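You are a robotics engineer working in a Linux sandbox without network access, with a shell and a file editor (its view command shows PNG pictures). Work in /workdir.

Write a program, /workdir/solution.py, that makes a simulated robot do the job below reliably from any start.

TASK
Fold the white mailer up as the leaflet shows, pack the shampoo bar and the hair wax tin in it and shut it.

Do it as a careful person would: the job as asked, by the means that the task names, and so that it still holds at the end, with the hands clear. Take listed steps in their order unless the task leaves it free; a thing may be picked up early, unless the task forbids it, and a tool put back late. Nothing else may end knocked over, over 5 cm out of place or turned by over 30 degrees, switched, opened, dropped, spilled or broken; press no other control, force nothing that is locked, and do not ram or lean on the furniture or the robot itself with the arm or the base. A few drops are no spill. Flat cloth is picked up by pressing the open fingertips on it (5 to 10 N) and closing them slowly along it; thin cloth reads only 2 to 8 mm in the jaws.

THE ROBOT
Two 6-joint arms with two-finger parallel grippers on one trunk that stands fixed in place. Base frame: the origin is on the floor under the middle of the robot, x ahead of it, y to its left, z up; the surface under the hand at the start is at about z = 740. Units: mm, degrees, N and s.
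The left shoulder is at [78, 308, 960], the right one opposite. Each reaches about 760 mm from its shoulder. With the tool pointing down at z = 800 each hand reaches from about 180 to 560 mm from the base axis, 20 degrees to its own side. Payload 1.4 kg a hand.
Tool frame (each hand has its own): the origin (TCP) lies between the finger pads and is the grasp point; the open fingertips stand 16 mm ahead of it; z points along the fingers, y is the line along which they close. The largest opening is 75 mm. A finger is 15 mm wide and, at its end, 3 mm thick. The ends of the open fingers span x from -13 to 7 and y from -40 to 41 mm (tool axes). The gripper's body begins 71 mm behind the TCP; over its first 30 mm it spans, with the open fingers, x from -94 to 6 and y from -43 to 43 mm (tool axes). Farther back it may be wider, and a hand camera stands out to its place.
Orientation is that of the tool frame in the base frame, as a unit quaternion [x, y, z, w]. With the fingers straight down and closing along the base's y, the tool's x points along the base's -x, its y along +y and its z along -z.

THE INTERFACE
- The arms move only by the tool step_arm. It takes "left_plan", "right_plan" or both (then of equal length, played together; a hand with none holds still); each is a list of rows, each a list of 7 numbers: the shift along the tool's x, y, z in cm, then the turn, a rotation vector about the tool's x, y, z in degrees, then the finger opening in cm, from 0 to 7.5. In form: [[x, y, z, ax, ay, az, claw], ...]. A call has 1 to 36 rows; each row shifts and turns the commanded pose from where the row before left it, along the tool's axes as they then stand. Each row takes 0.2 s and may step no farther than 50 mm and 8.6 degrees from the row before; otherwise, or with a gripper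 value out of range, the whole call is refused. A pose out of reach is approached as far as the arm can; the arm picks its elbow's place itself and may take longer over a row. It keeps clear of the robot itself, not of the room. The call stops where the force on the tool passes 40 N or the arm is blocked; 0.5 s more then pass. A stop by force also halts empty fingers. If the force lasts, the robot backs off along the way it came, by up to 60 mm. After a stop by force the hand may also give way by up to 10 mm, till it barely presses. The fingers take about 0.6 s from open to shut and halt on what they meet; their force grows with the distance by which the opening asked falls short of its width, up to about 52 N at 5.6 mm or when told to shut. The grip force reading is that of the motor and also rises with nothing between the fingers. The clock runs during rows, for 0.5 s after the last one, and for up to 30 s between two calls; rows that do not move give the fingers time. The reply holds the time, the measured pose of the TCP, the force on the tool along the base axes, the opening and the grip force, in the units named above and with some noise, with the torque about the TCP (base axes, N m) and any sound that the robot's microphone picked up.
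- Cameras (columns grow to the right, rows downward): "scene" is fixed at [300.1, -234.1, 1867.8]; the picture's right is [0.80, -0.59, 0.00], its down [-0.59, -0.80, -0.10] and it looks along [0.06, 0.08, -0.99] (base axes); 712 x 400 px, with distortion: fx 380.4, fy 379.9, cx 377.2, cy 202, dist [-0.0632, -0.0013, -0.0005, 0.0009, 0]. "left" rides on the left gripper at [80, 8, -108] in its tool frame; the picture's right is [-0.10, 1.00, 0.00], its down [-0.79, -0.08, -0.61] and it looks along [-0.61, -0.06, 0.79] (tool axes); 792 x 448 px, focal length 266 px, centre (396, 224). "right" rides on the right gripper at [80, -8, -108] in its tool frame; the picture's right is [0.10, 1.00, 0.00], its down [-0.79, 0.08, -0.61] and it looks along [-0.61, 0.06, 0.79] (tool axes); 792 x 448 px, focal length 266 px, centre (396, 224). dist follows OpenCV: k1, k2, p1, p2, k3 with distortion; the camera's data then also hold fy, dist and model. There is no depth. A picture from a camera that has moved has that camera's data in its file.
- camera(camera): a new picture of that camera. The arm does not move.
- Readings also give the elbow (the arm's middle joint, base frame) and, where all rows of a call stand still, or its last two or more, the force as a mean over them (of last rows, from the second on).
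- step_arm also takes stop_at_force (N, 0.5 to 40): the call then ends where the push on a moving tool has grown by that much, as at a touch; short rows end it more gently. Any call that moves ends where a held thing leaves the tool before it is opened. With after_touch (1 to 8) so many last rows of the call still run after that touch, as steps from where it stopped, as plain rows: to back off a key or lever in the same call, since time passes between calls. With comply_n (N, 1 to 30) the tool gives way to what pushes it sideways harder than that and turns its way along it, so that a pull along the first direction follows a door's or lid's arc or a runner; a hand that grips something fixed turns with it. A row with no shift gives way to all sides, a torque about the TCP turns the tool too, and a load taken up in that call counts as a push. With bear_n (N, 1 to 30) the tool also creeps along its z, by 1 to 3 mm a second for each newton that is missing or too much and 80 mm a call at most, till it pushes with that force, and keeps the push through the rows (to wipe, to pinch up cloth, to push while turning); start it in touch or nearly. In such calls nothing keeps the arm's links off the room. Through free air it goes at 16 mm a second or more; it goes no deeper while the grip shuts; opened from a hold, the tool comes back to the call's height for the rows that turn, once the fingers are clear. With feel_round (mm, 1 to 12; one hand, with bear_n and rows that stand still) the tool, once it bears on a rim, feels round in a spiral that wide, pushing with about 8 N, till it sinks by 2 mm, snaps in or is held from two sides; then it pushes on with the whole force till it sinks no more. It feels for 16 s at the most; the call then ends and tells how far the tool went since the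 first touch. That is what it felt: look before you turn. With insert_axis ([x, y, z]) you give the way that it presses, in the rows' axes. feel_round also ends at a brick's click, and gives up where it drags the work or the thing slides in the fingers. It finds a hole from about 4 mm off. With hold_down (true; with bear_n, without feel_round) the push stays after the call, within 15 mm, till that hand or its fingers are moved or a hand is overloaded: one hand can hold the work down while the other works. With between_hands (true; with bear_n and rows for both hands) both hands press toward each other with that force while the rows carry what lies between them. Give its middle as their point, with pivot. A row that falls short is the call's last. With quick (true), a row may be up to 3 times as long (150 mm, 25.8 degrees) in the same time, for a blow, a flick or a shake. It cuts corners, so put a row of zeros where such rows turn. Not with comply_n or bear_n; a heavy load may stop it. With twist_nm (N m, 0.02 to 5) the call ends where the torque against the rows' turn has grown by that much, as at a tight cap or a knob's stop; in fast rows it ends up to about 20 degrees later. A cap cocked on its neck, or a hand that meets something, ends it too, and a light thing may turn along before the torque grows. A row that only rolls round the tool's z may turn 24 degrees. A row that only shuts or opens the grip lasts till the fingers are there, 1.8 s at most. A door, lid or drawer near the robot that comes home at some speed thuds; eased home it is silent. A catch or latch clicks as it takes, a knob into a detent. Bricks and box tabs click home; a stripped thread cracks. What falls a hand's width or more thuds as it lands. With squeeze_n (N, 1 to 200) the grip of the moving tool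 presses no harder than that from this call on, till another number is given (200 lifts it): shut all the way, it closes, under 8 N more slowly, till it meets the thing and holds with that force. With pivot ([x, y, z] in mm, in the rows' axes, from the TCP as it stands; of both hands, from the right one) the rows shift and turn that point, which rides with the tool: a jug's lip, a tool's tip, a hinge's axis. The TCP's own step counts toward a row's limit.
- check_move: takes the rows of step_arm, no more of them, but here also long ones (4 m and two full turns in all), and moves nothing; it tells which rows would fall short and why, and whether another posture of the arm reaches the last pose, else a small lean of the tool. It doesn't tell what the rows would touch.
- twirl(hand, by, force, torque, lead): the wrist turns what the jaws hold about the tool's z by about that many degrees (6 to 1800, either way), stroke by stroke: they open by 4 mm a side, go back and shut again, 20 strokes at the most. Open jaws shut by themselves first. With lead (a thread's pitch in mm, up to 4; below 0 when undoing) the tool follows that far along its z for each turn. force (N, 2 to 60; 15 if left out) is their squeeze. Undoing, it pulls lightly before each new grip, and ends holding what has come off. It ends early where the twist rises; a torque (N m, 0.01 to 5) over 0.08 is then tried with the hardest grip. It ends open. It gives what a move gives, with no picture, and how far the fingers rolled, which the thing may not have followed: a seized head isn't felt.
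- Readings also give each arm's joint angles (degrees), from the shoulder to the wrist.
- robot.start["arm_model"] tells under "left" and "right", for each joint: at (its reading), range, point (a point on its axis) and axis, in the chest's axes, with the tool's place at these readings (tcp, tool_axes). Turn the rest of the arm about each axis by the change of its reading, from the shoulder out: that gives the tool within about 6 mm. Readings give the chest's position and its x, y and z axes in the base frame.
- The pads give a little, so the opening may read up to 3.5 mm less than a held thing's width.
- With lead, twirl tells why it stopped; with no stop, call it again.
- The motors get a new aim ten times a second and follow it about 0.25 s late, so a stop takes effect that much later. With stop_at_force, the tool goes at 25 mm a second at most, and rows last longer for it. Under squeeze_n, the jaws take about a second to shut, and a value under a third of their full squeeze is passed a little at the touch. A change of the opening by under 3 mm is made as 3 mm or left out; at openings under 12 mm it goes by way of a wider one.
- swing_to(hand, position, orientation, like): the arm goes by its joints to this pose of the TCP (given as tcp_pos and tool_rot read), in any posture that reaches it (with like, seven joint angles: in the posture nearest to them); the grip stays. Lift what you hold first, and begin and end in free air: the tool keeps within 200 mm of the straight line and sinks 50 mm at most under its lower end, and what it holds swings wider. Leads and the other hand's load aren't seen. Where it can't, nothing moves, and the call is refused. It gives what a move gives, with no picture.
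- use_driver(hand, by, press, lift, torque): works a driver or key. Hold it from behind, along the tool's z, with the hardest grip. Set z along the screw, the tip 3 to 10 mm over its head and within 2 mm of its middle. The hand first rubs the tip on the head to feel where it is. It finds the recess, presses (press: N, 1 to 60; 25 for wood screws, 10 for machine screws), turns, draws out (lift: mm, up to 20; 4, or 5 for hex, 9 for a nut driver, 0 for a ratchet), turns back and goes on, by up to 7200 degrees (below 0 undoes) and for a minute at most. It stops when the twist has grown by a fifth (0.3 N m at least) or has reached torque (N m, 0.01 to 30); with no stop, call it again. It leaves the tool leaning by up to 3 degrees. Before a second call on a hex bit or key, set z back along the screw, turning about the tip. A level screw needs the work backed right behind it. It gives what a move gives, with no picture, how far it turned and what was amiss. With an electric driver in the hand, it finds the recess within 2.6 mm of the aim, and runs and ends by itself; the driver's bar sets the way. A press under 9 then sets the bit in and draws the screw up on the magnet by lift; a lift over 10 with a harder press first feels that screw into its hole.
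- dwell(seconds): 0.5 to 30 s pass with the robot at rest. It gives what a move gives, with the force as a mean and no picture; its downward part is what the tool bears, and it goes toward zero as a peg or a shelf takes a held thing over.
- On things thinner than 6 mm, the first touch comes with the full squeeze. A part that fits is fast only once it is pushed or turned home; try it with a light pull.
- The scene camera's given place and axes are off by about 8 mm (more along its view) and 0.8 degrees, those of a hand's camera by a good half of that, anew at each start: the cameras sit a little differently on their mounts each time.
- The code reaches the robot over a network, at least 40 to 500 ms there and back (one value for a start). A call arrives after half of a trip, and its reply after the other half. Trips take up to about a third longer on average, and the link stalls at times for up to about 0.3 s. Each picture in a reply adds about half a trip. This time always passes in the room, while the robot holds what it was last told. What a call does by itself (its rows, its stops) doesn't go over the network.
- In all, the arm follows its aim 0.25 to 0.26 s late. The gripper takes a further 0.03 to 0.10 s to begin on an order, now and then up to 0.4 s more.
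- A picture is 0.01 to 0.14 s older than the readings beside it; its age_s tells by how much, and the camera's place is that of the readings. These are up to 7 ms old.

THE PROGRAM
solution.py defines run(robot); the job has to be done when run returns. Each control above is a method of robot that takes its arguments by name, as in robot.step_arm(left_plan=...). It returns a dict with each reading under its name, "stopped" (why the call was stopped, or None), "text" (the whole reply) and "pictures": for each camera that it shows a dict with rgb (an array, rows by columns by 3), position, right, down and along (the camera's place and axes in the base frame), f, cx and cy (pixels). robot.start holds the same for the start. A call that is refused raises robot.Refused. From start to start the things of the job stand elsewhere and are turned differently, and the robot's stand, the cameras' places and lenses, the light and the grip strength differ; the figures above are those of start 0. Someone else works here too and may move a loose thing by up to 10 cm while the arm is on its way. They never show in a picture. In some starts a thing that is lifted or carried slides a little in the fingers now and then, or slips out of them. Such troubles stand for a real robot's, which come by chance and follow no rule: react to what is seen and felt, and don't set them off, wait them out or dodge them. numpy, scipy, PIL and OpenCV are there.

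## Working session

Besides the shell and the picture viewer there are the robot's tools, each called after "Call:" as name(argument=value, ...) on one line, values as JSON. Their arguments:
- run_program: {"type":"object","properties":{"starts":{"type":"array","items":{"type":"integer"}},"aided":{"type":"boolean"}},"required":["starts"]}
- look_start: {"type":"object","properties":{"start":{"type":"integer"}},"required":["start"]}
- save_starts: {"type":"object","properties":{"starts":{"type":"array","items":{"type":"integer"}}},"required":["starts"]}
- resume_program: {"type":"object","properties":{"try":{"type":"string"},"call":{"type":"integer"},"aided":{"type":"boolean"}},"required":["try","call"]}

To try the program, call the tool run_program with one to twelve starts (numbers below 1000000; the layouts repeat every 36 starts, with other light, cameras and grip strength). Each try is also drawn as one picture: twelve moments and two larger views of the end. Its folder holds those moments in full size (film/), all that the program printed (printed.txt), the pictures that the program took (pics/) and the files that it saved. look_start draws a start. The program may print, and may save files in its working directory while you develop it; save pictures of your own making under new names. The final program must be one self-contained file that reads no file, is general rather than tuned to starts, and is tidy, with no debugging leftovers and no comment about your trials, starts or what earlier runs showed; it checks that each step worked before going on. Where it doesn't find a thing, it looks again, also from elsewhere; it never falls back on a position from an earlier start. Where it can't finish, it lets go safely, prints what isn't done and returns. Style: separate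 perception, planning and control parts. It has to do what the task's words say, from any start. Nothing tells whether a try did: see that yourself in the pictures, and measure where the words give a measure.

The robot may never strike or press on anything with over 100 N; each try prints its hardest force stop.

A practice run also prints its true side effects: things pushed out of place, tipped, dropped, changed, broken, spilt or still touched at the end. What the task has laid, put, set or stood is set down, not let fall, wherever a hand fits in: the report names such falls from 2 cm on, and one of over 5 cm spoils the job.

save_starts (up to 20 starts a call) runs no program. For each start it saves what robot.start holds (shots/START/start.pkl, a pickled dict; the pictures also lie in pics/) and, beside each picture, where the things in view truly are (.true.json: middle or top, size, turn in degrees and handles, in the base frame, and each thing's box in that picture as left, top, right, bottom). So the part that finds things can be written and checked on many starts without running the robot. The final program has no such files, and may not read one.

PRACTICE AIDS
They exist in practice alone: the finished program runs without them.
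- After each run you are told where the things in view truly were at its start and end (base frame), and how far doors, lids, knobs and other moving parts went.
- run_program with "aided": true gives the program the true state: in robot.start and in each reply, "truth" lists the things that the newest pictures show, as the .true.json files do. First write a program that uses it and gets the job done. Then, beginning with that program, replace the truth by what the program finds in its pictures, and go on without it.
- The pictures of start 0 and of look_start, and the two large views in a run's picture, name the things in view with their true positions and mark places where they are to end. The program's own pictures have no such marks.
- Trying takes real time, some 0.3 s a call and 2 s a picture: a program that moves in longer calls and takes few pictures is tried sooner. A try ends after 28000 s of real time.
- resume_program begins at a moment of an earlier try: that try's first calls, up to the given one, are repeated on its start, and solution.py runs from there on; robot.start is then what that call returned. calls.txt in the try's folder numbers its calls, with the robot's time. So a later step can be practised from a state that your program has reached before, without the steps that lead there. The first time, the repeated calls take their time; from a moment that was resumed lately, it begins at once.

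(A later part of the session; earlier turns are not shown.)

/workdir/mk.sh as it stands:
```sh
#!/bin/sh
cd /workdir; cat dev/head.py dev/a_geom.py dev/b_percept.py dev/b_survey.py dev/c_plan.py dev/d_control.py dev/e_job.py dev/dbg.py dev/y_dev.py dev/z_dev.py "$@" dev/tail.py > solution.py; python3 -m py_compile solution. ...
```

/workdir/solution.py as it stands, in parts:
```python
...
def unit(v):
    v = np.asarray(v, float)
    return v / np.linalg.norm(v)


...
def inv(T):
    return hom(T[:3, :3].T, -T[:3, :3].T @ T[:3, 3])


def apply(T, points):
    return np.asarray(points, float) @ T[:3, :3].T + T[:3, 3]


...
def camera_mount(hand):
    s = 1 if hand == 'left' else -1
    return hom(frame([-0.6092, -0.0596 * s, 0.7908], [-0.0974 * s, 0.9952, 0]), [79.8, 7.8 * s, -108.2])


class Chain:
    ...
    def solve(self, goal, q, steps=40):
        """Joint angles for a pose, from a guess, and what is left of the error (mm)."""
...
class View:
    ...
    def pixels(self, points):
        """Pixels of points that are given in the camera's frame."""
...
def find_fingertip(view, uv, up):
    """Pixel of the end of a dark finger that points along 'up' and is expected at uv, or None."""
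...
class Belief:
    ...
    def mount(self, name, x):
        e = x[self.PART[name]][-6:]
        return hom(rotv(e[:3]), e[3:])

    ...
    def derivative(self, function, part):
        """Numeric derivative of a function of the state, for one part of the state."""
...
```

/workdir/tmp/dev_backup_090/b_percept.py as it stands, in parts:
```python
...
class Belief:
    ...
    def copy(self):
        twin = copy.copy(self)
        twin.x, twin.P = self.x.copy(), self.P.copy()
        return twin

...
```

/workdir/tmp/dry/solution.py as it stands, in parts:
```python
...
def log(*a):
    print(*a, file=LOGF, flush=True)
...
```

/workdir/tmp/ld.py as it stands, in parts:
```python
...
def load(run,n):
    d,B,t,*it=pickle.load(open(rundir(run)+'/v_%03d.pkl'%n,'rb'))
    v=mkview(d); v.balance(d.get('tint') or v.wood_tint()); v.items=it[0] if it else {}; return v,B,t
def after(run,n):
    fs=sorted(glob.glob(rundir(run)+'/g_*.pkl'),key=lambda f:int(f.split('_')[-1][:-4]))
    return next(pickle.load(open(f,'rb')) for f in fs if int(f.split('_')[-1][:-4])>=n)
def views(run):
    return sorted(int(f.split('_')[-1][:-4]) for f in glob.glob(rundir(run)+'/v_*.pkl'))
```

```bash
cd /workdir && sed -n 282,349p solution.py; sed -n 495,720p solution.py; sed -n 1485,1520p solution.py
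```

```text
class View:
    """One picture, with its lens and the arms' readings at that time. Colours are kept as logarithms."""

    def __init__(self, name, picture, readings):
        self.name, self.readings = name, readings
        self.nominal = hom(frame(picture['along'], picture['right']), picture['position'])
        self.f = np.array([picture['f'], picture.get('fy', picture['f'])], float)
        self.c = np.array([picture['cx'], picture['cy']], float) - 0.5
        self.dist = picture.get('dist')
        self.rgb = cv2.GaussianBlur(np.asarray(picture['rgb'], np.float32), (0, 0), 0.7)
        red, green, blue = np.log(self.rgb + 4).transpose(2, 0, 1)
        self.shade, self.cool, self.green = (green + blue) / 2, blue - red, green - (red + blue) / 2

    def wood_tint(self):
        """The tint of the table, which is the warmest of the large things in view."""
        wood = np.abs(self.cool - np.percentile(self.cool, 8) - 0.03) < 0.07
        return np.median(self.cool[wood]), np.median(self.green[wood])

    def balance(self, tint):
        """Counts the colours from those of the table."""
        self.cool, self.green = self.cool - tint[0], self.green - tint[1]
        wood = np.abs(self.cool) < 0.08
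        self.shade = self.shade - (np.median(self.shade[wood]) if wood.mean() > 0.05 else np.median(self.shade) - 0.1)

    def pixels(self, points):
        """Pixels of points that are given in the camera's frame."""
        xy = points[..., :2] / np.maximum(points[..., 2:], 1.0)
        if self.dist is not None:
            k1, k2, p1, p2, k3 = self.dist
            x, y = xy[..., 0], xy[..., 1]
            r2 = np.minimum(x * x + y * y, 2.5)
            s = 1 + r2 * (k1 + r2 * (k2 + r2 * k3))
            xy = np.stack([x * s + 2 * p1 * x * y + p2 * (r2 + 2 * x * x),
                           y * s + p1 * (r2 + 2 * y * y) + 2 * p2 * x * y], -1)
        return xy * self.f + self.c

    def within(self, uv, margin=3):
        h, w = self.shade.shape
        u, v = uv[..., 0], uv[..., 1]
        return (u > margin) & (u < w - 1 - margin) & (v > margin) & (v < h - 1 - margin)

    @staticmethod
    def sample(image, uv):
        grid = np.clip(uv, -1e4, 1e4).astype(np.float32).reshape(-1, uv.shape[-2], 2)
        values = cv2.remap(image, grid[..., 0], grid[..., 1], cv2.INTER_LINEAR, borderMode=cv2.BORDER_REPLICATE)
        return values.reshape(uv.shape[:-1] + image.shape[2:])


def find_fingertip(view, uv, up):
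    """Pixel of the end of a dark finger that points along 'up' and is expected at uv, or None."""
    side = np.array([-up[1], up[0]])
    a, b = np.arange(-40, 28, 0.25), np.arange(-30, 30.1, 0.25)
    grey = view.sample(view.rgb.max(2), uv + a[:, None, None] * up + b[None, :, None] * side)
    dark = np.percentile(grey[a < -26], 8)
    if np.percentile(grey[a > 14], 10) < 1.6 * dark + 10:
        return None
    labels = cv2.connectedComponents((grey < (dark + np.percentile(grey[a > 0], 35)) / 2).astype(np.uint8))[1]
    root = labels[np.searchsorted(a, -30)]
    if not root.any():
        return None
    finger = labels == np.bincount(root[root > 0]).argmax()
    width = finger.sum(1) * 0.25
    end = np.nonzero(width > 1.5)[0].max()
    if a[end] > 24 or end < 40 or width[end - 16] > 14:
        return None
    last = finger[end - 10:end - 2]
    return uv + a[end] * up + (last * b).sum() / last.sum() * side

class Belief:
    """Joint estimate of the arms' and cameras' errors, the mailer's pose and its crease angles."""
    ARM = np.r_[np.radians([0.5, 0.5, 0.7, 2.5, 2.0, 3.0] + [0.4] * 6 + [0.7] * 4), 8, 8, 3,
                np.radians([0.45] * 3), 3, 3, 6]
    SCENE = np.r_[np.radians([0.8] * 3), 8, 8, 16]
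    WANDER = np.r_[np.radians([0.04] * 3 + [0.1] * 3), 0.3, 0.3, 0.3]
    JITTER = np.r_[np.radians([0.15] * 3), 0.6, 0.6, 0.6]
    PART = {'left': slice(0, 25), 'right': slice(25, 50), 'scene': slice(50, 56)}
    BOX, ANGLES = slice(56, 62), slice(62, 62 + len(FOLDS))
    TIP_CORNER = np.array([6.0, 0.8, 15.0])
    locked = ()

    def __init__(self, chains):
        self.chains = chains
        box = np.r_[1, 1, 0.5, 0.001, 0.001, 0.01]
        self.P = np.diag(np.r_[self.ARM, self.ARM, self.SCENE, box, [0.1] * len(FOLDS)] ** 2)
        self.x = np.zeros(len(self.P))
        self.x[self.BOX][2] = TABLE + CARD / 2

    def tool(self, hand, pose, q, x=None):
        """Where a hand truly is when it reads this pose and these joint angles."""
        e, chain = (self.x if x is None else x)[self.PART[hand]], self.chains[hand]
        T, points, axes = chain.links(q)
        dq = e[:6] + e[6:12] * (q - np.radians([0, 45, 90, 45, 90, 0]))
        dq[1:5] += e[12:16] * np.cross(axes, T[:3, 3] - points)[1:5, 2] / 300
        return hom(t=e[16:19]) @ chain.forward(q + dq) @ inv(T) @ pose

    def reading_for(self, hand, goal, q):
        """The pose that a hand has to read to be truly at the goal, its joint angles, and the shortfall."""
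        pose = goal
        for _ in range(3):
            q, short = self.chains[hand].solve(pose, q)
            pose = inv(self.tool(hand, np.eye(4), q)) @ goal
        q, short = self.chains[hand].solve(pose, q)
        return pose, q, short

    def mount(self, name, x):
        e = x[self.PART[name]][-6:]
        return hom(rotv(e[:3]), e[3:])

    def camera(self, view, x=None):
        x = self.x if x is None else x
        if view.name == 'scene':
            return view.nominal @ self.mount('scene', x)
        reading = view.readings[view.name]
        return self.tool(view.name, reading.pose, reading.q, x) @ camera_mount(view.name) @ self.mount(view.name, x)

    def box(self, x=None):
        b = (self.x if x is None else x)[self.BOX]
        return hom(rotv([b[3], b[4], 0]) @ rotv([0, 0, b[5]]), b[:3])

    def angles(self, x=None):
        return dict(zip(FOLDS, (self.x if x is None else x)[self.ANGLES]))

    def copy(self):
        twin = copy.copy(self)
        twin.x, twin.P = self.x.copy(), self.P.copy()
        return twin

    def frame(self):
        """The mailer's frame, with z counted from the table."""
        x, y, _, _, _, yaw = self.x[self.BOX]
        return level_pose(x, y, np.degrees(yaw))

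    def loosen(self, sigma, sigma_yaw, sigma_angles=0.0):
        i = np.r_[self.BOX.start + np.array([0, 1, 5]), self.ANGLES]
        creases = [0 if name in self.locked else sigma_angles for name in FOLDS]
        self.P[i, i] += np.r_[sigma, sigma, np.radians(sigma_yaw), creases] ** 2
        return self

    def move_box(self, pose, sigma, sigma_yaw):
        self.x[self.BOX.start + np.array([0, 1, 5])] = pose[0, 3], pose[1, 3], np.radians(yaw_of(pose))
        return self.loosen(sigma, sigma_yaw)

    def expect(self, sigma, **angles):
        for name, value in angles.items():
            i = self.ANGLES.start + FOLDS.index(name)
            self.P[i, :] = self.P[:, i] = 0
            self.x[i], self.P[i, i] = value, sigma ** 2
        return self

    def lock(self, *names):
        """Takes these creases to stay at a right angle from now on."""
        self.locked += names
        self.expect(0.3, **dict.fromkeys(names, 89.7))

    def wander(self, hand):
        """Allows for an arm's errors not being quite the same in each posture."""
        i = self.PART[hand].start + np.r_[0:6, 16:19]
        self.P[i, i] += self.WANDER ** 2

    def correct(self, J, residual, sigma):
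        gain = self.P @ J.T @ np.linalg.inv(J @ self.P @ J.T + sigma ** 2 * np.eye(len(J)))
        self.x = self.x + gain @ residual
        self.P = self.P - gain @ J @ self.P
        self.P = (self.P + self.P.T) / 2

    def derivative(self, function, part):
        """Numeric derivative of a function of the state, for one part of the state."""
        at = function(self.x)
        J = np.zeros((len(at), len(self.x)))
        for i in range(part.start, part.stop):
            x = self.x.copy()
            x[i] += 1e-4
            J[:, i] = (function(x) - at) / 1e-4
        return at, J

    def see_fingertips(self, view):
        """Ties a hand's camera to its open fingertips; tells whether both were found."""
        hand = view.name
        tips = np.array([(self.TIP_CORNER + [0, view.readings[hand].opening / 2, 0]) * [1, s, 1] for s in (-1, 1)])

        def project(x, points=tips):
            return view.pixels(apply(inv(camera_mount(hand) @ self.mount(hand, x)), points)).ravel()

        ends, roots = project(self.x).reshape(2, 2), project(self.x, tips - [0, 0, 16]).reshape(2, 2)
        found = [find_fingertip(view, e, unit(e - r)) for e, r in zip(ends, roots)]
        if found[0] is None or found[1] is None:
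            return False
        at, J = self.derivative(project, self.PART[hand])
        residual = np.concatenate(found) - at
        if residual @ np.linalg.solve(J @ self.P @ J.T + np.eye(4), residual) > 25:
            return False
        self.correct(J, residual, 0.5)
        return True

    def robot_depth(self, view, camera):
        """For each pixel the distance of the nearest piece of a hand or forearm, with some room round it."""
        depth = np.full(view.shade.shape, 1e6, np.float32)
        pieces = []
        for hand, reading in view.readings.items():
            T = inv(camera) @ self.tool(hand, reading.pose, reading.q)
            hulls = hand_hulls(hand, reading.opening)
            pieces += [apply(T, h) for h in (hulls[:-2] if hand == view.name else hulls)]
            if hand != view.name:
                joints = apply(inv(camera), self.chains[hand].links(reading.q)[1])
                ball = 45 * np.array([[1, 0, 0], [0, 1, 0], [0.7, 0.7, 0], [0.7, -0.7, 0]])
                ball = np.vstack([ball, -ball])
                pieces += [np.vstack([a + ball, b + ball]) for a, b in zip(joints[1:], joints[2:])]
        for piece in sorted(pieces, key=lambda p: -np.linalg.norm(p, axis=1).min()):
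            ahead = piece[piece[:, 2] > 15]
            if len(ahead) > 2:
                hull = cv2.convexHull(np.clip(view.pixels(ahead), -5e3, 5e3).astype(np.int32))
                cv2.fillConvexPoly(depth, hull, float(np.linalg.norm(piece, axis=1).min()))
        return cv2.erode(depth, np.ones((9, 9), np.uint8))

    def edge_jacobians(self, view, camera, edges, x):
        """How the edge points move across their edges with the camera's pose and with the mailer's state."""
        g = np.stack([((view.pixels(edges.local + 0.1 * d) - edges.uv) * edges.n).sum(1) * 10 for d in np.eye(3)], 1)
        by_camera = -np.hstack([np.cross(edges.local, g), g])
        g = g @ camera[:3, :3].T
        by_state = np.zeros((len(g), len(x)))
        by_state[:, self.BOX] = np.hstack([g, np.cross(edges.world - x[self.BOX][:3], g)])
        for j, name in enumerate(FOLDS):
            _, point, out, _ = PANELS[name]
            T = edges.poses[j + 1]
            swing = np.cross(T[:3, :3] @ [out[1], -out[0], 0], edges.world - apply(T, [*point, 0]))
            by_state[:, self.ANGLES.start + j] = np.radians((swing * g).sum(1)) * MOVES_WITH[edges.panel, j]
        return by_camera, by_state

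    def see_mailer(self, view, searches=2):
        """Fits the mailer's edges in a picture, and learns from that if enough of them are found."""
        n = len(self.x)
        base = self.camera(view)

        def shift(x):
            D = inv(base) @ self.camera(view, x)
            return np.r_[logr(D[:3, :3]), D[:3, 3]]

        link = self.derivative(shift, self.PART[view.name])[1]
        root = np.diag(np.r_[np.zeros(n), self.JITTER])
        root[:n, :n] = np.linalg.cholesky(self.P)
        loose = np.vstack([root[self.ANGLES], root[self.BOX][[0, 1, 5]]])
        deviation = np.zeros(n + 6)
        for reach in [0] * searches + [4, 3, 3]:
            z = np.r_[self.x, np.zeros(6)] + root @ deviation
            camera = self.camera(view, z[:n]) @ hom(rotv(z[n:n + 3]), z[n + 3:])
            edges = Outline(view, camera, self.box(z[:n]), self.angles(z[:n]), self.robot_depth(view, camera))
            if len(edges.index) < 12:
                return Fit()
            by_camera, by_state = self.edge_jacobians(view, camera, edges, z[:n])
            moves = np.hstack([by_state + by_camera @ link, by_camera]) @ root
            if not reach:
                directions = [*np.linalg.svd(moves, full_matrices=False)[2][:10], *map(unit, loose)]
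                deviation = edges.search(view, moves, directions, deviation)
                continue
            offset, found = edges.match(view, reach)
            step = np.zeros(n + 6)
            for scale in (2.0, 1.4, 1.0, 0.8, 0.7):
                w = found / (1 + ((offset - moves @ step) / scale) ** 2) ** 2
                information = np.eye(n + 6) + (moves * w[:, None]).T @ moves
                step = np.linalg.solve(information, (moves * w[:, None]).T @ offset - deviation)
            deviation = deviation + step
        fit = Fit(edges.panel, found & (np.abs(offset - moves @ step) < 1.5))
        if fit.confirms(0.55):
            self.x = self.x + (root @ deviation)[:n]
            self.P = (root @ np.linalg.solve(information, root.T))[:n, :n]
            self.P = (self.P + self.P.T) / 2
        return fit

    def see(self, views, searches=2):
        return sum((self.see_mailer(view, searches) for view in views), Fit())

    def take_best(self, views, guesses, enough=2.0):
        """Becomes the guess that fits the views best, or the first that fits well enough."""
        best = None
        for guess in guesses:
            fit = guess.see(views, 3)
            if best is None or fit.score() > best.score():
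                best, self.x, self.P = fit, guess.x, guess.P
            if best.confirms(enough):
                break
        return best

    def otherwise_bent(self, panel):
        """Guesses for a crease that is not as it was thought to be."""
        return (self.copy().expect(7, **{panel: angle}) for angle in range(0, 131, 16))

    def elsewhere(self):
        """Guesses for a mailer that is not where it was thought to be, the nearest first."""
        yield self.copy().loosen(10, 4, 3)
        for yaw in (0, 25, -25):
            for x, y in [(0, 0)] + arc(0, 0, 70, 0, 300, 6):
                yield self.copy().move_box(self.frame() @ hom(turn(UP, yaw), [x, y, 0]), 25, 8).loosen(0, 0, 2)


    def look_out(self):
        """Takes both hands to one lookout after another."""
        for place in self.LOOKOUTS:
            self.park(*HANDS, at=place)
            yield

    def find_blank(self):
        for _ in self.look_out():
            views = [self.rig.look(camera) for camera in CAMERAS]
            for view in views[1:]:
                self.belief.see_fingertips(view)
            found = {view: TableMap(Sight(view, self.belief)).find_blank() for view in views}
            views.sort(key=found.get, reverse=True)
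            guess = self.belief.copy().move_box(level_pose(*found[views[0]][1:]), 30, 5)
            if guess.see(views, 3).confirms(0.75):
                self.belief.x, self.belief.P = guess.x, guess.P
                return
        raise Trouble('the mailer was not found')

    def calibrate(self, *outlooks):
        """Learns the errors of each arm from pictures of the flat blank."""
        for hand in HANDS:
            for outlook in outlooks:
                middle = apply(self.frame(), BLANK_MIDDLE / 2)
                self.rig.travel(**{hand: [overlook(self.rig.chains[hand], hand, middle, *outlook)]})
                self.glance(hand, slid=0, fingertips=True)
            self.park(hand)

    def survey(self):
        self.find_blank()
        self.calibrate((60, 150, 0, 0, -35), (30, 100, 15, 0, 35))
        self.near_edge, self.leaflet = free_table(TableMap(Sight(self.rig.look('scene'), self.belief)), self.frame())
        self.things = dict(zip(HANDS, sorted((BAR, TIN), key=lambda thing: -self.locate(thing)[1])))

    # ---- handling the things
```

```bash
cd /workdir && sed -n '146,181p;196,266p' runs/093_start194/log.txt | cut -c1-175; ls tmp/*.py | tr '\n' ' '
```

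```text
162 t252 raise_front:1754 r[2 51 193] d[2 -1 1] F[1 -1 1] w30 | 
163 t254 raise_front:1754 r[0 52 189] d[0 0 -3] F[-0 -0 1] w30 | 
164 t254 raise_front:1754 r[0 52 193] d[0 0 0] F[4 4 -3] w30 | 
165 t258 raise_front:1755 r[-1 52 195] d[-1 -0 2] F[-1 -2 -1] w2 | 
166 t259 raise_front:1756 l[18 -141 24] d[-2 -1 -1] F[0 1 0] w0 | box[408 -3 742 -178 0]
  G 167-167 raise_front:1756 l 0.88/173 0.1s B[399 2 -178] err[-9.1 5.3 0.3]  | 
168 t261 raise_front:1756 l[19 -140 24] d[-1 -0 -1] F[-3 -1 -1] w0 | 
169 t264 raise_front:1758 r[0 149 170] d[0 1 2] F[-1 -1 2] w2 | box[409 -7 756 -177 16] back=72
170 t265 get_under:1688 l[23 -141 33] d[3 1 -1] F[5 -2 0] w0 | 
171 t266 get_under:1689 l[20 -125 7] d[0 1 -0] F[-1 -1 2] w0 | 
172 t267 get_under:1689 l[20 -126 6] d[0 -0 -2] F[3 1 1] w0 | 
173 t268 get_under:1689 l[19 -126 7] d[-1 0 -0] F[1 -1 -0] w0 | 
174 t271 get_under:1690 l[19 -90 4] d[-1 1 2] F[0 -1 0] w0 | 
175 t274 raise_front:1761 r[-1 54 195] d[-1 3 2] F[6 7 -1] w2 | box[410 -9 752 -177 11] lid=11 back=93
176 t276 raise_front:1762 r[-2 54 195] d[-2 2 2] F[0 1 1] w30 | back=90
  G 177-178 raise_front:1767 ls 0.80/295 0.2s B[400 -4 -178] err[-10.0 4.5 -0.5] front=7/1 back=79/90 | 
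179 t280 hold:1411 r[19 21 15] d[-1 -2 0] F[-0 -1 2] w0 | back=82
  G 180-181 hold:1411 r 0.74/311 4.9s B[400 -6 -178] err[-8.7 2.6 0.3] front=7/1 back=73/82 feR=4/0 | 
182 t287 hold:1411 r[19 22 16] d[-1 -1 1] F[-1 -2 -1] w0 | 
183 t288 hold:1411 r[21 23 15] d[1 0 -0] F[0 -0 0] w0 | 
184 t292 hold:1412 r[30 25 -2] d[10 2 -5] F[1 -0 24] w0 | box[410 -9 741 -178 0] front=20
  G 185-185 raise_front:1770 l 0.68/111 0.1s B[400 -5 -178] err[-10.3 3.7 0.4] back=75/80 | 
186 t295 raise_front:1771 l[18 -61 45] d[-2 7 8] F[-0 -3 -4] w0 | front=76
187 t298 bend:1427 l[20 -22 20] d[0 -3 -3] F[3 -5 4] w0 | front=133
189 t309 set_upright:1697 l[21 -72 35] d[1 0 0] F[0 -0 1] w0 | front=78
  G 190-191 set_upright:1698 ls 0.65/349 0.2s B[401 -6 -178] err[-9.1 3.2 0.2] lid=5/10 | 
192 t313 bend:1427 l[21 -18 23] d[1 1 -0] F[2 -2 5] w0 | front=135
194 t328 set_upright:1697 l[21 -72 33] d[1 1 -2] F[2 -0 2] w0 | front=80
  G 195-196 set_upright:1698 ls 0.89/281 0.2s B[401 -6 -178] err[-8.8 3.4 0.1]  | 
197 t332 bend:1427 l[21 -19 22] d[1 0 -1] F[2 -2 4] w0 | front=134
199 t356 set_upright:1697 l[21 -71 35] d[1 1 0] F[0 -0 1] w0 | front=80
  G 200-201 set_upright:1698 ls 0.89/284 0.2s B[401 -6 -178] err[-8.6 3.4 0.1]  | 
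202 t358 raise_front:1774 l[21 -122 63] d[1 1 -2] F[1 0 -2] w0 | 
203 t362 let_go:1416 r[21 23 15] d[-0 -0 0] F[-1 -0 -1] w0 | 
204 t367 let_go:1417 r[20 141 241] d[0 1 3] F[-0 -1 1] w0 | 
205 t369 raise_front:1776 l[59 -344 179] d[-0 4 -1] F[-0 1 -2] w75 r[84 330 178] d[0 -2 -2] F[3 -0 -2] w75 | 
  G 222-222 take_front:1811 r 0.65/142 0.1s B[412 4 -90] err[-9.5 2.4 -1.1]  | 
223 t398 take_front:1811 r[63 -66 68] d[-0 1 1] F[-1 2 -1] w30 | 
224 t399 take_front:1812 r[45 -59 31] d[1 -1 -1] F[2 -1 1] w30 | 
225 t401 take_front:1813 r[43 -58 32] d[-1 1 -0] F[1 0 0] w2 | back=80
226 t405 take_front:1814 r[45 -56 29] d[1 -4 -4] F[-1 -0 19] w2 | box[419 5 742 -89 0] front=89
  G 227-228 fold_side:1954 ls 0.95/423 0.2s B[412 5 -89] err[-7.4 -0.1 -0.4]  | 
229 t409 fold_ear:1825 l[-128 76 11] d[-3 4 -1] F[-0 3 -2] w0 | 
  G 230-230 fold_ear:1825 l 0.81/169 0.1s B[411 8 -90] err[-7.9 2.7 -0.5]  | 
231 t410 fold_ear:1825 l[-127 72 11] d[-2 0 -1] F[1 -2 1] w0 | 
232 t412 fold_ear:1826 l[-109 74 8] d[-4 3 1] F[-2 1 -0] w0 | beL=-3
233 t413 fold_ear:1826 l[-108 73 8] d[-3 2 1] F[-1 1 0] w0 | 
234 t414 fold_ear:1826 l[-107 73 8] d[-1 1 1] F[-2 -1 1] w0 | 
235 t415 fold_ear:1826 l[-107 73 8] d[-1 1 1] F[-2 0 1] w0 | 
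236 t418 fold_ear:1827 l[-88 22 15] d[5 -6 0] F[-2 3 0] w0 | beL=78 back=87
237 t421 bend:1427 l[-57 42 14] d[-1 3 1] F[-2 -2 -2] w0 | beL=132 back=75
239 t431 fold_ear:1830 l[-77 26 16] d[1 1 1] F[2 -2 -4] w0 | beL=95
240 t433 fold_ear:1832 l[-140 25 25] d[-2 -0 -1] F[1 3 -5] w0 | beL=78
  G 241-242 fold_ear:1833 ls 0.86/408 0.2s B[411 7 -89] err[-8.2 2.7 -0.3]  | 
243 t438 fold_ear:1825 l[-126 -70 22] d[1 -3 -1] F[-1 -1 3] w0 | 
  G 244-244 fold_ear:1825 l 0.92/164 0.1s B[413 10 -90] err[-6.3 5.8 -0.6]  | 
245 t439 fold_ear:1825 l[-126 -67 22] d[1 1 -0] F[1 0 -2] w0 | 
246 t440 fold_ear:1826 l[-109 -66 19] d[-1 1 1] F[-0 -0 2] w0 | 
247 t441 fold_ear:1826 l[-108 -67 17] d[-0 0 -0] F[-1 0 1] w0 | 
248 t444 fold_ear:1827 l[-91 -28 17] d[1 -2 -1] F[-2 -3 -0] w0 | feL=62
249 t447 bend:1427 l[-56 -38 16] d[-0 -0 -1] F[0 8 -2] w0 | feL=164
251 t457 fold_ear:1830 l[-79 -21 17] d[-1 2 -1] F[2 6 -4] w0 | feL=98
252 t459 fold_ear:1832 l[-140 -24 28] d[-2 -0 -0] F[1 -2 -1] w0 | 
  G 253-254 fold_ear:1833 ls 0.99/280 0.2s B[415 11 -90] err[-4.4 7.1 -0.5] feL=93/98 | 
255 t464 line_up_ears:1852 l[-68 12 15] d[4 -0 2] F[-1 -3 1] w50 | 
256 t465 line_up_ears:1852 l[-72 12 12] d[0 0 -1] F[-1 -1 0] w50 | 
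257 t468 line_up_ears:1853 l[-75 12 13] d[5 -0 -0] F[1 0 -0] w4 | feL=82 beL=83
258 t470 release:1422 l[-78 12 12] d[2 -0 -1] F[1 1 -1] w30 | box[417 5 742 -89 0] beL=78
259 t472 release:1423 l[-80 -16 85] d[-0 -1 -3] F[-0 0 -2] w30 | 
  G 260-261 line_up_ears:1856 ls 0.71/350 0.2s B[413 10 -89] err[-3.5 4.7 -0.0] feL=91/82 beL=91/78 | 
262 t478 nudge_back:1844 l[-101 67 99] d[-1 -1 2] F[1 -6 1] w0 | back=86
263 t480 nudge_back:1845 l[-170 43 95] d[-0 1 -3] F[-1 4 -0] w0 | 
  G 264-265 nudge_back:1846 ls 0.85/363 0.2s B[412 9 -89] err[-4.6 3.7 0.1] beL=85/78 feL=90/82 | 
266 t483 raise_side:1878 l[-236 -14 29] d[2 1 1] F[1 -1 1] w0 | 
  G 267-267 raise_side:1878 l 0.84/229 0.1s B[410 9 -89] err[-6.6 4.4 0.4] feL=90/82 | 
268 t484 raise_side:1878 l[-238 -16 26] d[0 -1 -2] F[-1 2 -2] w0 | 
269 t488 raise_side:1880 r[51 -51 41] d[-1 1 0] F[-2 3 -0] w2 | box[417 5 754 -89 6] outerR=3
270 t489 get_under:1688 l[-240 -13 34] d[0 2 1] F[1 -0 -0] w0 | 
271 t490 get_under:1689 l[-225 -15 7] d[-1 -0 -1] F[-0 1 2] w0 | 
272 t491 get_under:1689 l[-224 -16 6] d[-0 -1 -1] F[-1 1 -2] w0 | 
273 t492 get_under:1689 l[-223 -16 8] d[0 -1 0] F[-2 1 -2] w0 | 
274 t495 get_under:1690 l[-194 -15 3] d[-1 -0 2] F[-4 5 -4] w0 | 
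275 t499 raise_side:1882 r[53 -59 27] d[5 -7 -6] F[1 2 21] w2 | box[417 0 742 -90 0] topL=2 outerL=4
  G 276-276 raise_side:1884 l 0.85/272 0.1s B[409 4 -90] err[-8.0 4.0 0.4] feL=88/82 beL=84/78 | 
277 t505 raise_side:1887 l[-81 -15 114] d[-0 0 2] F[-1 1 -1] w0 | innerL=7 topL=8 feL=89 outerL=82 beL=88 back=80
278 t508 roll_over:1912 l[-62 -6 55] d[6 -6 -4] F[-2 -0 3] w62 | topL=46 innerL=12 outerL=90 beL=90
280 t517 roll_over:1913 r[48 -57 28] d[5 -7 -5] F[2 -1 20] w2 | topL=70 innerL=88
281 t519 roll_over:1913 l[-62 -4 33] d[12 -4 2] F[-6 -3 1] w21 | 
282 t522 lock_wall:1922 l[-68 -2 32] d[6 -2 -1] F[3 2 -2] w11 | topL=60 innerL=117
283 t524 draw_down:1939 l[-71 -2 31] d[9 -2 -1] F[-0 -2 1] w9 | 
284 t527 draw_down:1940 l[-72 -6 23] d[8 -6 -9] F[2 1 8] w9 | topL=63
285 t530 draw_down:1939 l[-71 -5 25] d[9 -5 -7] F[1 0 -4] w9 | 
286 t534 draw_down:1940 l[-74 -13 13] d[6 -13 -19] F[4 1 15] w9 | 
287 t539 draw_down:1938 l[-71 -3 30] d[11 -3 -2] F[-0 -2 0] w19 | box[415 1 742 -89 0] innerL=110 topL=57
288 t541 draw_down:1939 l[-73 -3 29] d[9 -3 -3] F[-0 -1 -0] w13 | innerL=119 topL=60
289 t545 draw_down:1940 l[-75 -18 4] d[6 -18 -28] F[2 5 11] w13 | 
290 t550 draw_down:1938 l[-72 -6 25] d[10 -5 -7] F[2 -0 -2] w19 | box[412 3 742 -87 0] innerL=111 topL=56
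291 t552 draw_down:1939 l[-74 -6 25] d[7 -6 -7] F[-1 -2 -0] w12 | innerL=119 topL=60
292 t557 draw_down:1940 l[-76 -23 1] d[5 -23 -31] F[4 6 11] w12 | innerL=116 topL=64
293 t562 draw_down:1938 l[-72 -8 25] d[9 -8 -7] F[-0 -2 -2] w19 | innerL=112 topL=56
294 t564 draw_down:1939 l[-75 -8 25] d[7 -8 -7] F[-1 -2 -0] w11 | innerL=120 topL=60
295 t569 draw_down:1940 l[-77 -17 14] d[4 -17 -18] F[2 3 23] w11 | innerL=115 topL=65
296 t575 release:1422 l[-74 -5 25] d[8 -5 -7] F[0 0 -2] w30 | innerL=105 topL=58
297 t577 release:1423 l[-72 -37 126] d[1 -1 0] F[-1 1 -1] w30 | innerL=71 topL=40 outerL=52 beL=79
298 t579 press_wall:1947 l[-81 9 71] d[-2 1 -1] F[-1 -4 1] w0 | 
  G 299-300 press_wall:1947 l 0.74/294 3.8s B[405 2 -87] err[-6.9 -2.4 -0.4] innerL=90/71 topL=90/40 outerL=90/52 beL=90/79 | 
301 t585 press_wall:1947 l[-78 8 73] d[1 -0 1] F[1 2 -1] w0 | 
tmp/an.py tmp/an2.py tmp/an3.py tmp/an4.py tmp/d1.py tmp/d10.py tmp/d11.py tmp/d12.py tmp/d13.py tmp/d14.py tmp/d15.py tmp/d16.py tmp/d17.py tmp/d18.py tmp/d19.py tmp/d2.py tmp/d20.py tmp/d3.py tmp/d4.py tmp/d5.py tmp/d6.py tmp/d7.py tmp/d8.py tmp/d9.py tmp/dry_old.py tmp/e76.py tmp/e78.py tmp/ed.py tmp/exp1.py tmp/fc.py tmp/final_090.py tmp/g1.py tmp/g2.py tmp/g3.py tmp/gf.py tmp/ik1.py tmp/inb.py tmp/inb2.py tmp/k1.py tmp/k2.py tmp/ld.py tmp/packed.py tmp/packed2.py tmp/pv.py tmp/pv3.py tmp/r1.py tmp/r2.py tmp/r3.py tmp/r4.py tmp/r5.py tmp/r6.py tmp/s1.py tmp/s2.py tmp/s3.py tmp/s4.py tmp/seq.py tmp/sl.py tmp/t.py tmp/t1.py tmp/t2.py tmp/t3.py tmp/tk.py tmp/v1.py tmp/v2.py tmp/v3.py tmp/vw.py tmp/wl.py tmp/wr.py tmp/x1.py tmp/y_dev_old.py tmp/z.py tmp/z_dev_old.py 
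```

```bash
cd /workdir && cat tmp/ld.py; cat tmp/vw.py | head -30; ls runs/093_start194/v_0[01]* runs/093_start194/v_1[01]*
```

```text
import sys,pickle,glob; sys.path.insert(0,'/workdir/tmp/dry')
from solution import *
def rundir(run):
    return glob.glob('/workdir/runs/%s*'%run)[0]
def mkview(d):
    v=View.__new__(View); v.__dict__.update(d); v.rgb=v.rgb.astype('float32')+0.5
    red, green, blue = np.log(v.rgb + 4).transpose(2, 0, 1)
    v.shade, v.cool, v.green = (green + blue) / 2, blue - red, green - (red + blue) / 2
    return v
def load(run,n):
    d,B,t,*it=pickle.load(open(rundir(run)+'/v_%03d.pkl'%n,'rb'))
    v=mkview(d); v.balance(d.get('tint') or v.wood_tint()); v.items=it[0] if it else {}; return v,B,t
def after(run,n):
    fs=sorted(glob.glob(rundir(run)+'/g_*.pkl'),key=lambda f:int(f.split('_')[-1][:-4]))
    return next(pickle.load(open(f,'rb')) for f in fs if int(f.split('_')[-1][:-4])>=n)
def views(run):
    return sorted(int(f.split('_')[-1][:-4]) for f in glob.glob(rundir(run)+'/v_*.pkl'))
exec(open('/workdir/tmp/ld.py').read())
# vw.py RUN n n n : pictures with the belief after the glance; n+ shows edge points; n- raw
ims=[]
for a in sys.argv[2:]:
    n=int(a.rstrip('+-b')); v,B,t=load(sys.argv[1],n)
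    if not a.endswith('b'):
        try: B=after(sys.argv[1],n)[0]
        except StopIteration: pass
    if a.endswith('-'):
        im=np.clip(v.rgb[:,:,::-1],0,255).astype('uint8'); im=im[::-1,::-1].copy() if v.name!='scene' else im
    else: im=draw(B,v,pts=a.endswith('+'))
    cv2.putText(im,'%d %s'%(n,v.name),(5,18),0,0.6,(255,0,255),2); ims.append(im)
tile(ims,'/workdir/tmp/a.png',cols=2 if len(ims)>1 else 1)
runs/093_start194/v_002.pkl
runs/093_start194/v_003.pkl
runs/093_start194/v_004.pkl
runs/093_start194/v_006.pkl
runs/093_start194/v_008.pkl
runs/093_start194/v_011.pkl
runs/093_start194/v_013.pkl
runs/093_start194/v_015.pkl
runs/093_start194/v_017.pkl
runs/093_start194/v_019.pkl
runs/093_start194/v_103.pkl
runs/093_start194/v_104.pkl
runs/093_start194/v_105.pkl
runs/093_start194/v_108.pkl
runs/093_start194/v_110.pkl
runs/093_start194/v_112.pkl
runs/093_start194/v_115.pkl
runs/093_start194/v_117.pkl
runs/093_start194/v_119.pkl
```

```bash
cd /workdir && ./mk.sh && cp solution.py tmp/dry/solution.py && cp tmp/final_090.py solution.py && cat > tmp/ft.py <<'EOF'
exec(open('/workdir/tmp/ld.py').read())
run=sys.argv[1]; tiles=[]
for n in map(int,sys.argv[2:]):
    v,B,t=load(run,n); hand=v.name
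    tips = np.array([(B.TIP_CORNER + [0, v.readings[hand].opening / 2, 0]) * [1, s, 1] for s in (-1, 1)])
    def project(x, points=tips): return v.pixels(apply(inv(camera_mount(hand) @ B.mount(hand, x)), points)).ravel()
    ends, roots = project(B.x).reshape(2, 2), project(B.x, tips - [0, 0, 16]).reshape(2, 2)
    found = [find_fingertip(v, e, unit(e - r)) for e, r in zip(ends, roots)]
    m=B.x[B.PART[hand]][-6:]
    chi=None
    if all(f is not None for f in found):
        at, J = B.derivative(project, B.PART[hand]); r=np.concatenate(found)-at; chi=r @ np.linalg.solve(J @ B.P @ J.T + np.eye(4), r)
    print(n,hand,'w%.1f'%v.readings[hand].opening,'mount',np.degrees(m[:3]),m[3:],'resid',[None if f is None else f-e for f,e in zip(found,ends)],chi)
    im=np.clip(v.rgb[:,:,::-1],0,255).astype('uint8'); row=[]
    for e,f in zip(ends,found):
        u0,v0=int(e[0])-40,int(e[1])-40
        c=cv2.resize(im[v0:v0+80,u0:u0+80],(240,240),interpolation=cv2.INTER_CUBIC)
        cv2.circle(c,tuple(((e-[u0,v0]+.5)*3).astype(int).tolist()),3,(0,0,255),1)
        if f is not None: cv2.circle(c,tuple(((f-[u0,v0]+.5)*3).astype(int).tolist()),3,(0,255,0),1)
        row.append(c)
    c=np.hstack(row); cv2.putText(c,'%d %s'%(n,hand),(4,18),0,0.6,(255,0,255),2); tiles.append(c)
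while len(tiles)%3: tiles.append(0*tiles[0])
cv2.imwrite('/workdir/tmp/a.png',np.vstack([np.hstack(tiles[i:i+3]) for i in range(0,len(tiles),3)]))
EOF
python3 tmp/ft.py 093_start194 3 6 8 108 110 112 4 11 115
```

```text
3 left w74.9 mount [0. 0. 0.] [0. 0. 0.] resid [array([16.3,  5.3]), array([-3.3,  1.9])] 19.45284794999949
6 left w74.9 mount [ 0.1 -0.4  1.4] [ -3.    0.5 -19.3] resid [array([-13.4,  -2.5]), array([-1.9, -1.6])] 157.12532578451464
8 left w74.9 mount [-0.4 -0.3  1.5] [ -3.3  -0.7 -19.4] resid [array([-12.5,  -3.2]), array([-0.8,  0. ])] 140.93241066677962
108 left w74.5 mount [-0.6 -0.5  1.3] [ -2.4  -1.3 -18. ] resid [array([-12.7,  -2.1]), array([-1.2,  0.2])] 140.79304496024733
110 left w74.5 mount [-0.5 -0.6  1.2] [ -2.1  -1.1 -17.9] resid [array([-12.7,  -2.2]), array([-1.3, -0. ])] 141.19649409337475
112 left w74.5 mount [-0.4 -0.4  1. ] [ -2.5  -0.7 -18.1] resid [array([-12.4,  -1.9]), array([-0.8, -0.5])] 135.41606233691937
4 right w74.9 mount [0. 0. 0.] [0. 0. 0.] resid [array([-4.7,  1.3]), array([-1.7,  3.1])] 1.5647039777646772
11 right w74.9 mount [ 0.2  0.2 -0.4] [ 1.4 -1.1  3.2] resid [array([ 0.2, -0.2]), array([0.1, 0.5])] 0.27203141835904554
115 right w74.9 mount [ 0.4  0.3 -0.5] [ 1.  -0.6  3.2] resid [array([0.3, 0.1]), array([-25.3,   1.3])] 594.7124077210574
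```

View /workdir/tmp/a.png

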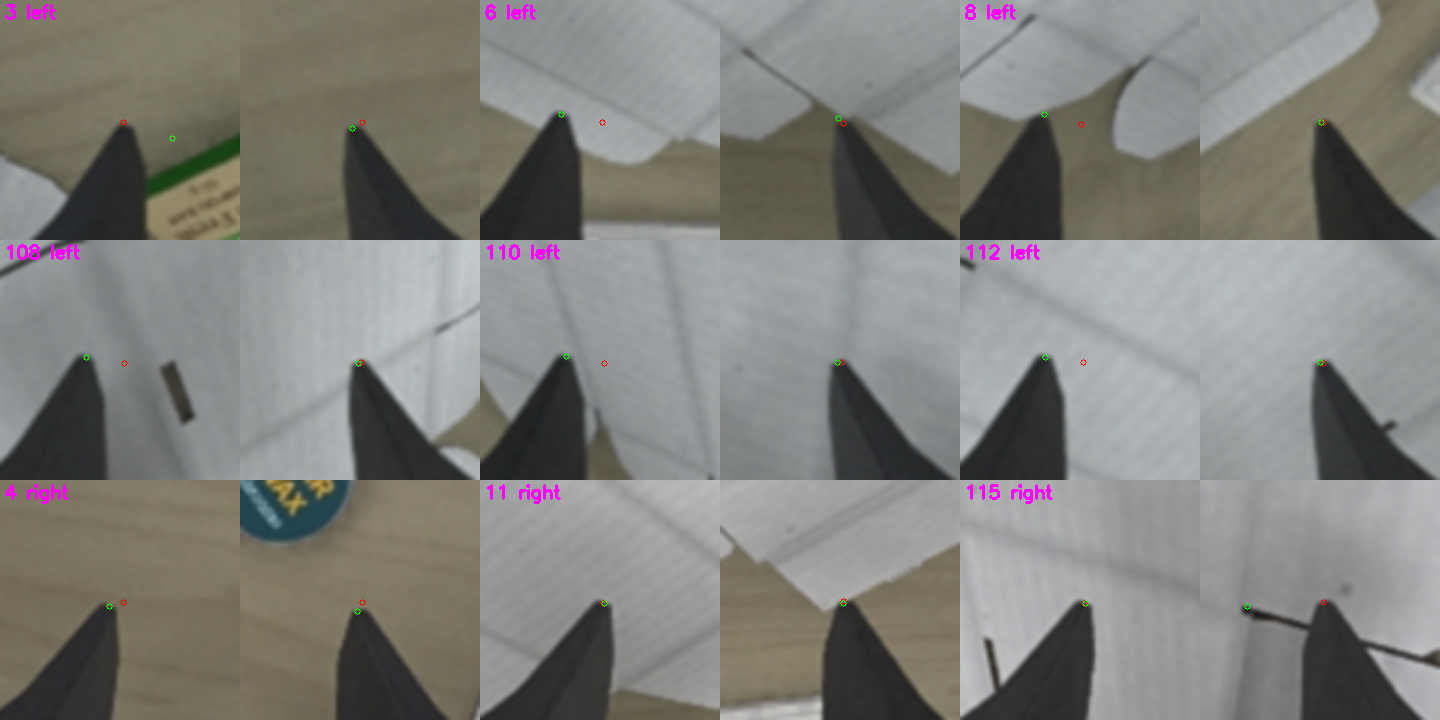

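```bash
cd /workdir && cat > tmp/ft2.py <<'EOF'
exec(open('/workdir/tmp/ld.py').read())
import re,os
from multiprocessing import Pool
def one(d):
    run=d.split('/')[-1]
    try: L=open(d+'/log.txt').read()
    except: return []
    ns=[3,4]+[int(m) for m in re.findall(r'G (\d+)-\d+ calibrate',L)]
    if len(ns)<12: return []
    res={'left':[],'right':[]}; B0=None
    for n in ns:
        try: v,B,t=load(run,n)
        except Exception as e: return []
        hand=v.name
        if hand=='scene': return []
        tips = np.array([(B.TIP_CORNER + [0, v.readings[hand].opening / 2, 0]) * [1, s, 1] for s in (-1, 1)])
        def project(points): return v.pixels(apply(inv(camera_mount(hand)), points))
        ends, roots = project(tips), project(tips - [0, 0, 16])
        found = [find_fingertip(v, e, unit(e - r)) for e, r in zip(ends, roots)]
        res[hand].append(np.concatenate([np.full(2,np.nan) if f is None else f-e for f,e in zip(found,ends)]))
    Bf=after(run,ns[-1])[0]
    return [(run,h,np.array(r),Bf.x[Bf.PART[h]][-6:]) for h,r in res.items()]
R=sum(Pool(6).map(one,sorted(glob.glob('/workdir/runs/07[5-9]*')+glob.glob('/workdir/runs/0[89]*'))),[])
pickle.dump(R,open('/workdir/tmp/ft2.pkl','wb'))
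print(len(R),'hands')
dev=np.concatenate([np.abs(r-np.nanmedian(r,0)).max(1) for _,_,r,_ in R])
print('missing',np.isnan(dev).mean(),'pct',np.nanpercentile(dev,[50,75,90,95,97,99]))
for run,h,r,m in R:
    d=np.abs(r-np.nanmedian(r,0)).max(1)
    if np.nanmax(d)>2 or np.isnan(d).sum()>1: print(run,h,d,'mount',m[3:])
M=np.array([m[3:] for *_,m in R]); print(M.mean(0),M.std(0),np.abs(M).max(0))
med=np.array([np.nanmedian(r,0) for _,_,r,_ in R]); print(med.mean(0),med.std(0),np.abs(med).max(0))
EOF
python3 tmp/ft2.py 2>&1 | tail -60
```

```text
075_start0 right [ 0.1  0.6  0.1 27.7  0.1  0.1] mount [-1.6  0.3  2.9]
075_start13 left [nan 0.5 0.3 0.1 6.9 0.2] mount [ 1.8 -1.4  0.6]
075_start15 left [0.2 3.  1.2 0.3 0.  0.2] mount [ 2.5 -2.5  1.1]
075_start18 left [0.2 0.  7.  0.2 0.1 0.1] mount [-0.9 -2.2  6.3]
075_start26 right [ 0.2  0.1  0.1 29.8  0.1  0.1] mount [-2.3 -2.   6.5]
077_start0 right [ 0.2  0.3  0.1 29.5  0.1  0.1] mount [-1.5  0.3  2.9]
077_start13 left [nan 0.5 0.3 0.1 2.4 0.2] mount [ 1.8 -1.2  0.3]
077_start15 left [0.  2.3 0.5 0.3 0.  0.1] mount [ 2.5 -2.5  1. ]
077_start26 right [ 0.3  0.2  0.1 30.4  0.1  0. ] mount [-2.2 -1.9  6.5]
081_start10 left [ 0.3  nan  0.  22.9  0.   0.2] mount [1.8 0.8 5.3]
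081_start18 left [0.2 0.  8.6 6.6 0.1 0.1] mount [-0.8 -2.4  6.5]
081_start18 right [0.  nan nan 0.2 0.3 0. ] mount [ 2.4  4.5 -2.2]
081_start20 left [ 0.2  0.1  0.6 24.7  0.2  0. ] mount [ 2.  -1.6  4. ]
081_start25 left [ 0.8  nan  0.2 11.6  0.2  0.2] mount [-0.2 -4.5  7.8]
081_start31 right [ 0.1  0.1  0.1 20.8  0.1  0.1] mount [ 2.8 -2.8 -0.9]
081_start8 left [0.1 5.7 0.3 6.1 0.3 0.4] mount [-1.9  1.5 -5.9]
085_start115 right [ 0.2  2.4  0.4 17.4  0.1  0.1] mount [-0.5  1.9 -2.4]
085_start122 left [ 1.6  nan 16.2  0.1  0.2  0.2] mount [-3.4  2.2 -5.1]
085_start122 right [ 0.2  0.1  0.1 24.3  0.1  0.1] mount [-0.7  4.1  1.7]
085_start127 left [ nan  0.2 22.6 23.6  0.1  0.1] mount [-2.5 -0.6 -3.8]
085_start130 left [ 0.  27.1  0.   0.1  0.1  0. ] mount [-2.2  4.5 -1. ]
085_start130 right [ nan  6.9  0.3 33.7  0.1  0.2] mount [3.6 1.3 2.9]
085_start131 left [0.2 0.3 0.7 9.2 0.  0.1] mount [-2.1 -0.1 -0.8]
085_start132 right [ 0.1  nan  0.1 29.2  0.1  0.2] mount [-6.9 -5.5 -4.1]
086_start115 right [ 0.2  1.2  0.4 19.1  0.2  0.2] mount [-0.4  1.9 -2.1]
086_start122 left [ 1.7  nan 15.8  0.1  0.2  0.2] mount [-3.4  2.3 -5.1]
086_start122 right [ 0.3  0.1  0.2 24.5  0.2  0.1] mount [-0.8  4.3  1.7]
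086_start136 right [ nan  0.2  0.6 26.6  0.2  0.1] mount [-2.3 -0.3  2. ]
086_start140 left [ 0.3  nan  0.3 25.4  0.4  0.3] mount [ 0.2 -1.7  2.9]
086_start142 left [ 0.2  0.4  0.  21.8  0.   0.1] mount [-4.7  0.6 -0.5]
086_start143 left [0.1 0.3 0.2 6.6 0.2 0.1] mount [-2.1  1.2  2.6]
086_start144 right [ 0.2  nan  nan 26.9  0.1  0.1] mount [2.3 1.6 9.8]
088_start141 right [ 0.2  0.2  0.2 17.   0.1  0.1] mount [-5.   0.9  8.9]
088_start145 left [ 0.2  0.3  0.1 25.6  0.1  0.1] mount [-0.6  2.3 -2. ]
088_start145 right [ 0.5 20.9  0.5  0.1  0.6  0.1] mount [ 3.5 -2.1 -4.5]
088_start146 left [ 0.5  0.2  0.2 23.8  0.2  0.1] mount [2.2 2.6 9.6]
088_start146 right [0.1 nan 0.5 0.3 3.9 0.2] mount [-0.2 -1.9  8.3]
088_start147 left [ 0.4  1.8  0.2 22.3  0.3  0.2] mount [-0.4 -0.7  2.5]
088_start147 right [0.3 0.3 1.  0.2 2.2 0.2] mount [ 4.1  0.2 -0.7]
088_start148 left [0.1 0.3 8.  0.1 0.  0. ] mount [ 3.  -0.2 -5.2]
088_start148 right [ nan  0.6  0.4 28.7  0.3  0.3] mount [-2.8  0.4 -5.4]
088_start149 left [0.3 0.  2.6 0.1 1.2 0.2] mount [-2.  -2.7  4.4]
088_start149 right [ 0.   0.1  0.2 14.9  0.1  0. ] mount [ 1.  -0.5  1.3]
088_start150 left [ nan 16.5  nan  0.3  0.2  0.1] mount [-0.6 -0.4  8.1]
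089_start140 left [ 0.1  0.3  0.1 21.2  0.4  0.4] mount [ 0.3 -1.8  2.8]
089_start151 right [ 0.1  6.1  0.2 24.8  0.1  0.4] mount [1.6 1.2 5.8]
089_start152 left [ 0.2  1.3  0.1 21.2  0.2  0.1] mount [ 2.8 -1.8 -6.3]
089_start152 right [0.2 0.1 0.4 0.2 5.2 0.1] mount [-0.4 -2.7  6.1]
089_start154 right [0.3 nan 0.7 0.  2.1 0.1] mount [-2.7 -3.6 -1. ]
089_start156 left [ 0.1  0.3  0.3 22.4  0.1  0.1] mount [-1.9 -3.5 -5.7]
089_start158 right [0.2 0.7 0.7 8.2 0.1 0.1] mount [ 5.3 -7.7  4.1]
089_start161 left [ 0.2  0.2  0.2 27.8  0.3  0. ] mount [ 1.4 -1.6  3.6]
093_start192 left [ 0.2  0.   0.2 28.7  0.3  0. ] mount [ 4.  -2.8  2.1]
093_start192 right [0.2 3.8 0.  0.3 0.1 0.2] mount [-0.1  2.   3.1]
093_start193 right [ 0.3  1.   0.1 15.8  0.4  0.2] mount [-5.2  2.7  2.4]
093_start194 left [14.9 10.5  0.9  0.2  0.   0.2] mount [ -2.6  -0.7 -18.1]
093_start194 right [ 0.2  0.2  0.2 25.1  0.1  0.1] mount [ 1.1 -0.3  3. ]
093_start195 right [ nan  0.   0.2 27.8  0.2  0.2] mount [0.9 5.3 0.6]
[-0.2 -0.1  1.4] [2.8 2.4 5.5] [ 8.6  7.7 19.1]
[-0.8 -0.4  1.1 -0.4] [6.4 4.9 5.6 4.8] [15.9 13.8 16.6 14.8]
```

```bash
cd /workdir && cat > tmp/ft3.py <<'EOF'
exec(open('/workdir/tmp/ld.py').read())
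import re,os,copy
from multiprocessing import Pool
def one(d):
    run=d.split('/')[-1]
    try: L=open(d+'/log.txt').read()
    except: return []
    ns=[3,4]+[int(m) for m in re.findall(r'G (\d+)-\d+ calibrate',L)]
    if len(ns)!=12: return []
    V={'left':[],'right':[]}
    for n in ns:
        try: v,B,t=load(run,n)
        except Exception as e: return []
        if v.name=='scene': return []
        V[v.name].append(v)
    out=[]
    for hand,vs in V.items():
        def res(views):
            v=copy.copy(views[-1]); v.rgb=np.max([w.rgb for w in views],0)
            tips = np.array([(B.TIP_CORNER + [0, v.readings[hand].opening / 2, 0]) * [1, s, 1] for s in (-1, 1)])
            def project(points): return v.pixels(apply(inv(camera_mount(hand)), points))
            ends, roots = project(tips), project(tips - [0, 0, 16])
            found = [find_fingertip(v, e, unit(e - r)) for e, r in zip(ends, roots)]
            return np.concatenate([np.full(2,np.nan) if f is None else f-e for f,e in zip(found,ends)])
        med=np.nanmedian([res([v]) for v in vs],0)
        out.append((run,hand,np.array([res(s)-med for s in (vs[1:3],vs[:3],vs[3:],vs)])))
    return out
R=sum(Pool(6).map(one,sorted(glob.glob('/workdir/runs/07[5-9]*')+glob.glob('/workdir/runs/0[89]*'))),[])
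D=np.array([r for *_,r in R]); print(len(R))
for i,name in enumerate(['2 first','3 first','3 last','all']):
    d=np.abs(D[:,i]).max(1); print(name,'missing',np.isnan(d).sum(),'pct',np.nanpercentile(d,[50,90,99,100]),'mean',np.round(np.nanmean(D[:,i],0),2), [(R[k][:2],round(d[k],1)) for k in np.nonzero(~(d<1.2))[0]][:6])
EOF
python3 tmp/ft3.py 2>&1 | tail
```

```text
120
2 first missing 0 pct [ 0.2  0.5  1.2 13.2] mean [ 0.  -0.  -0.1 -0.2] [(('088_start150', 'left'), np.float64(13.2))]
3 first missing 0 pct [0.2 0.5 1.  1.1] mean [ 0. -0. -0. -0.] []
3 last missing 0 pct [0.1 0.3 0.3 0.4] mean [-0.  0.  0.  0.] []
all missing 0 pct [0.1 0.3 0.5 0.5] mean [-0.1  0.   0.   0. ] []
```

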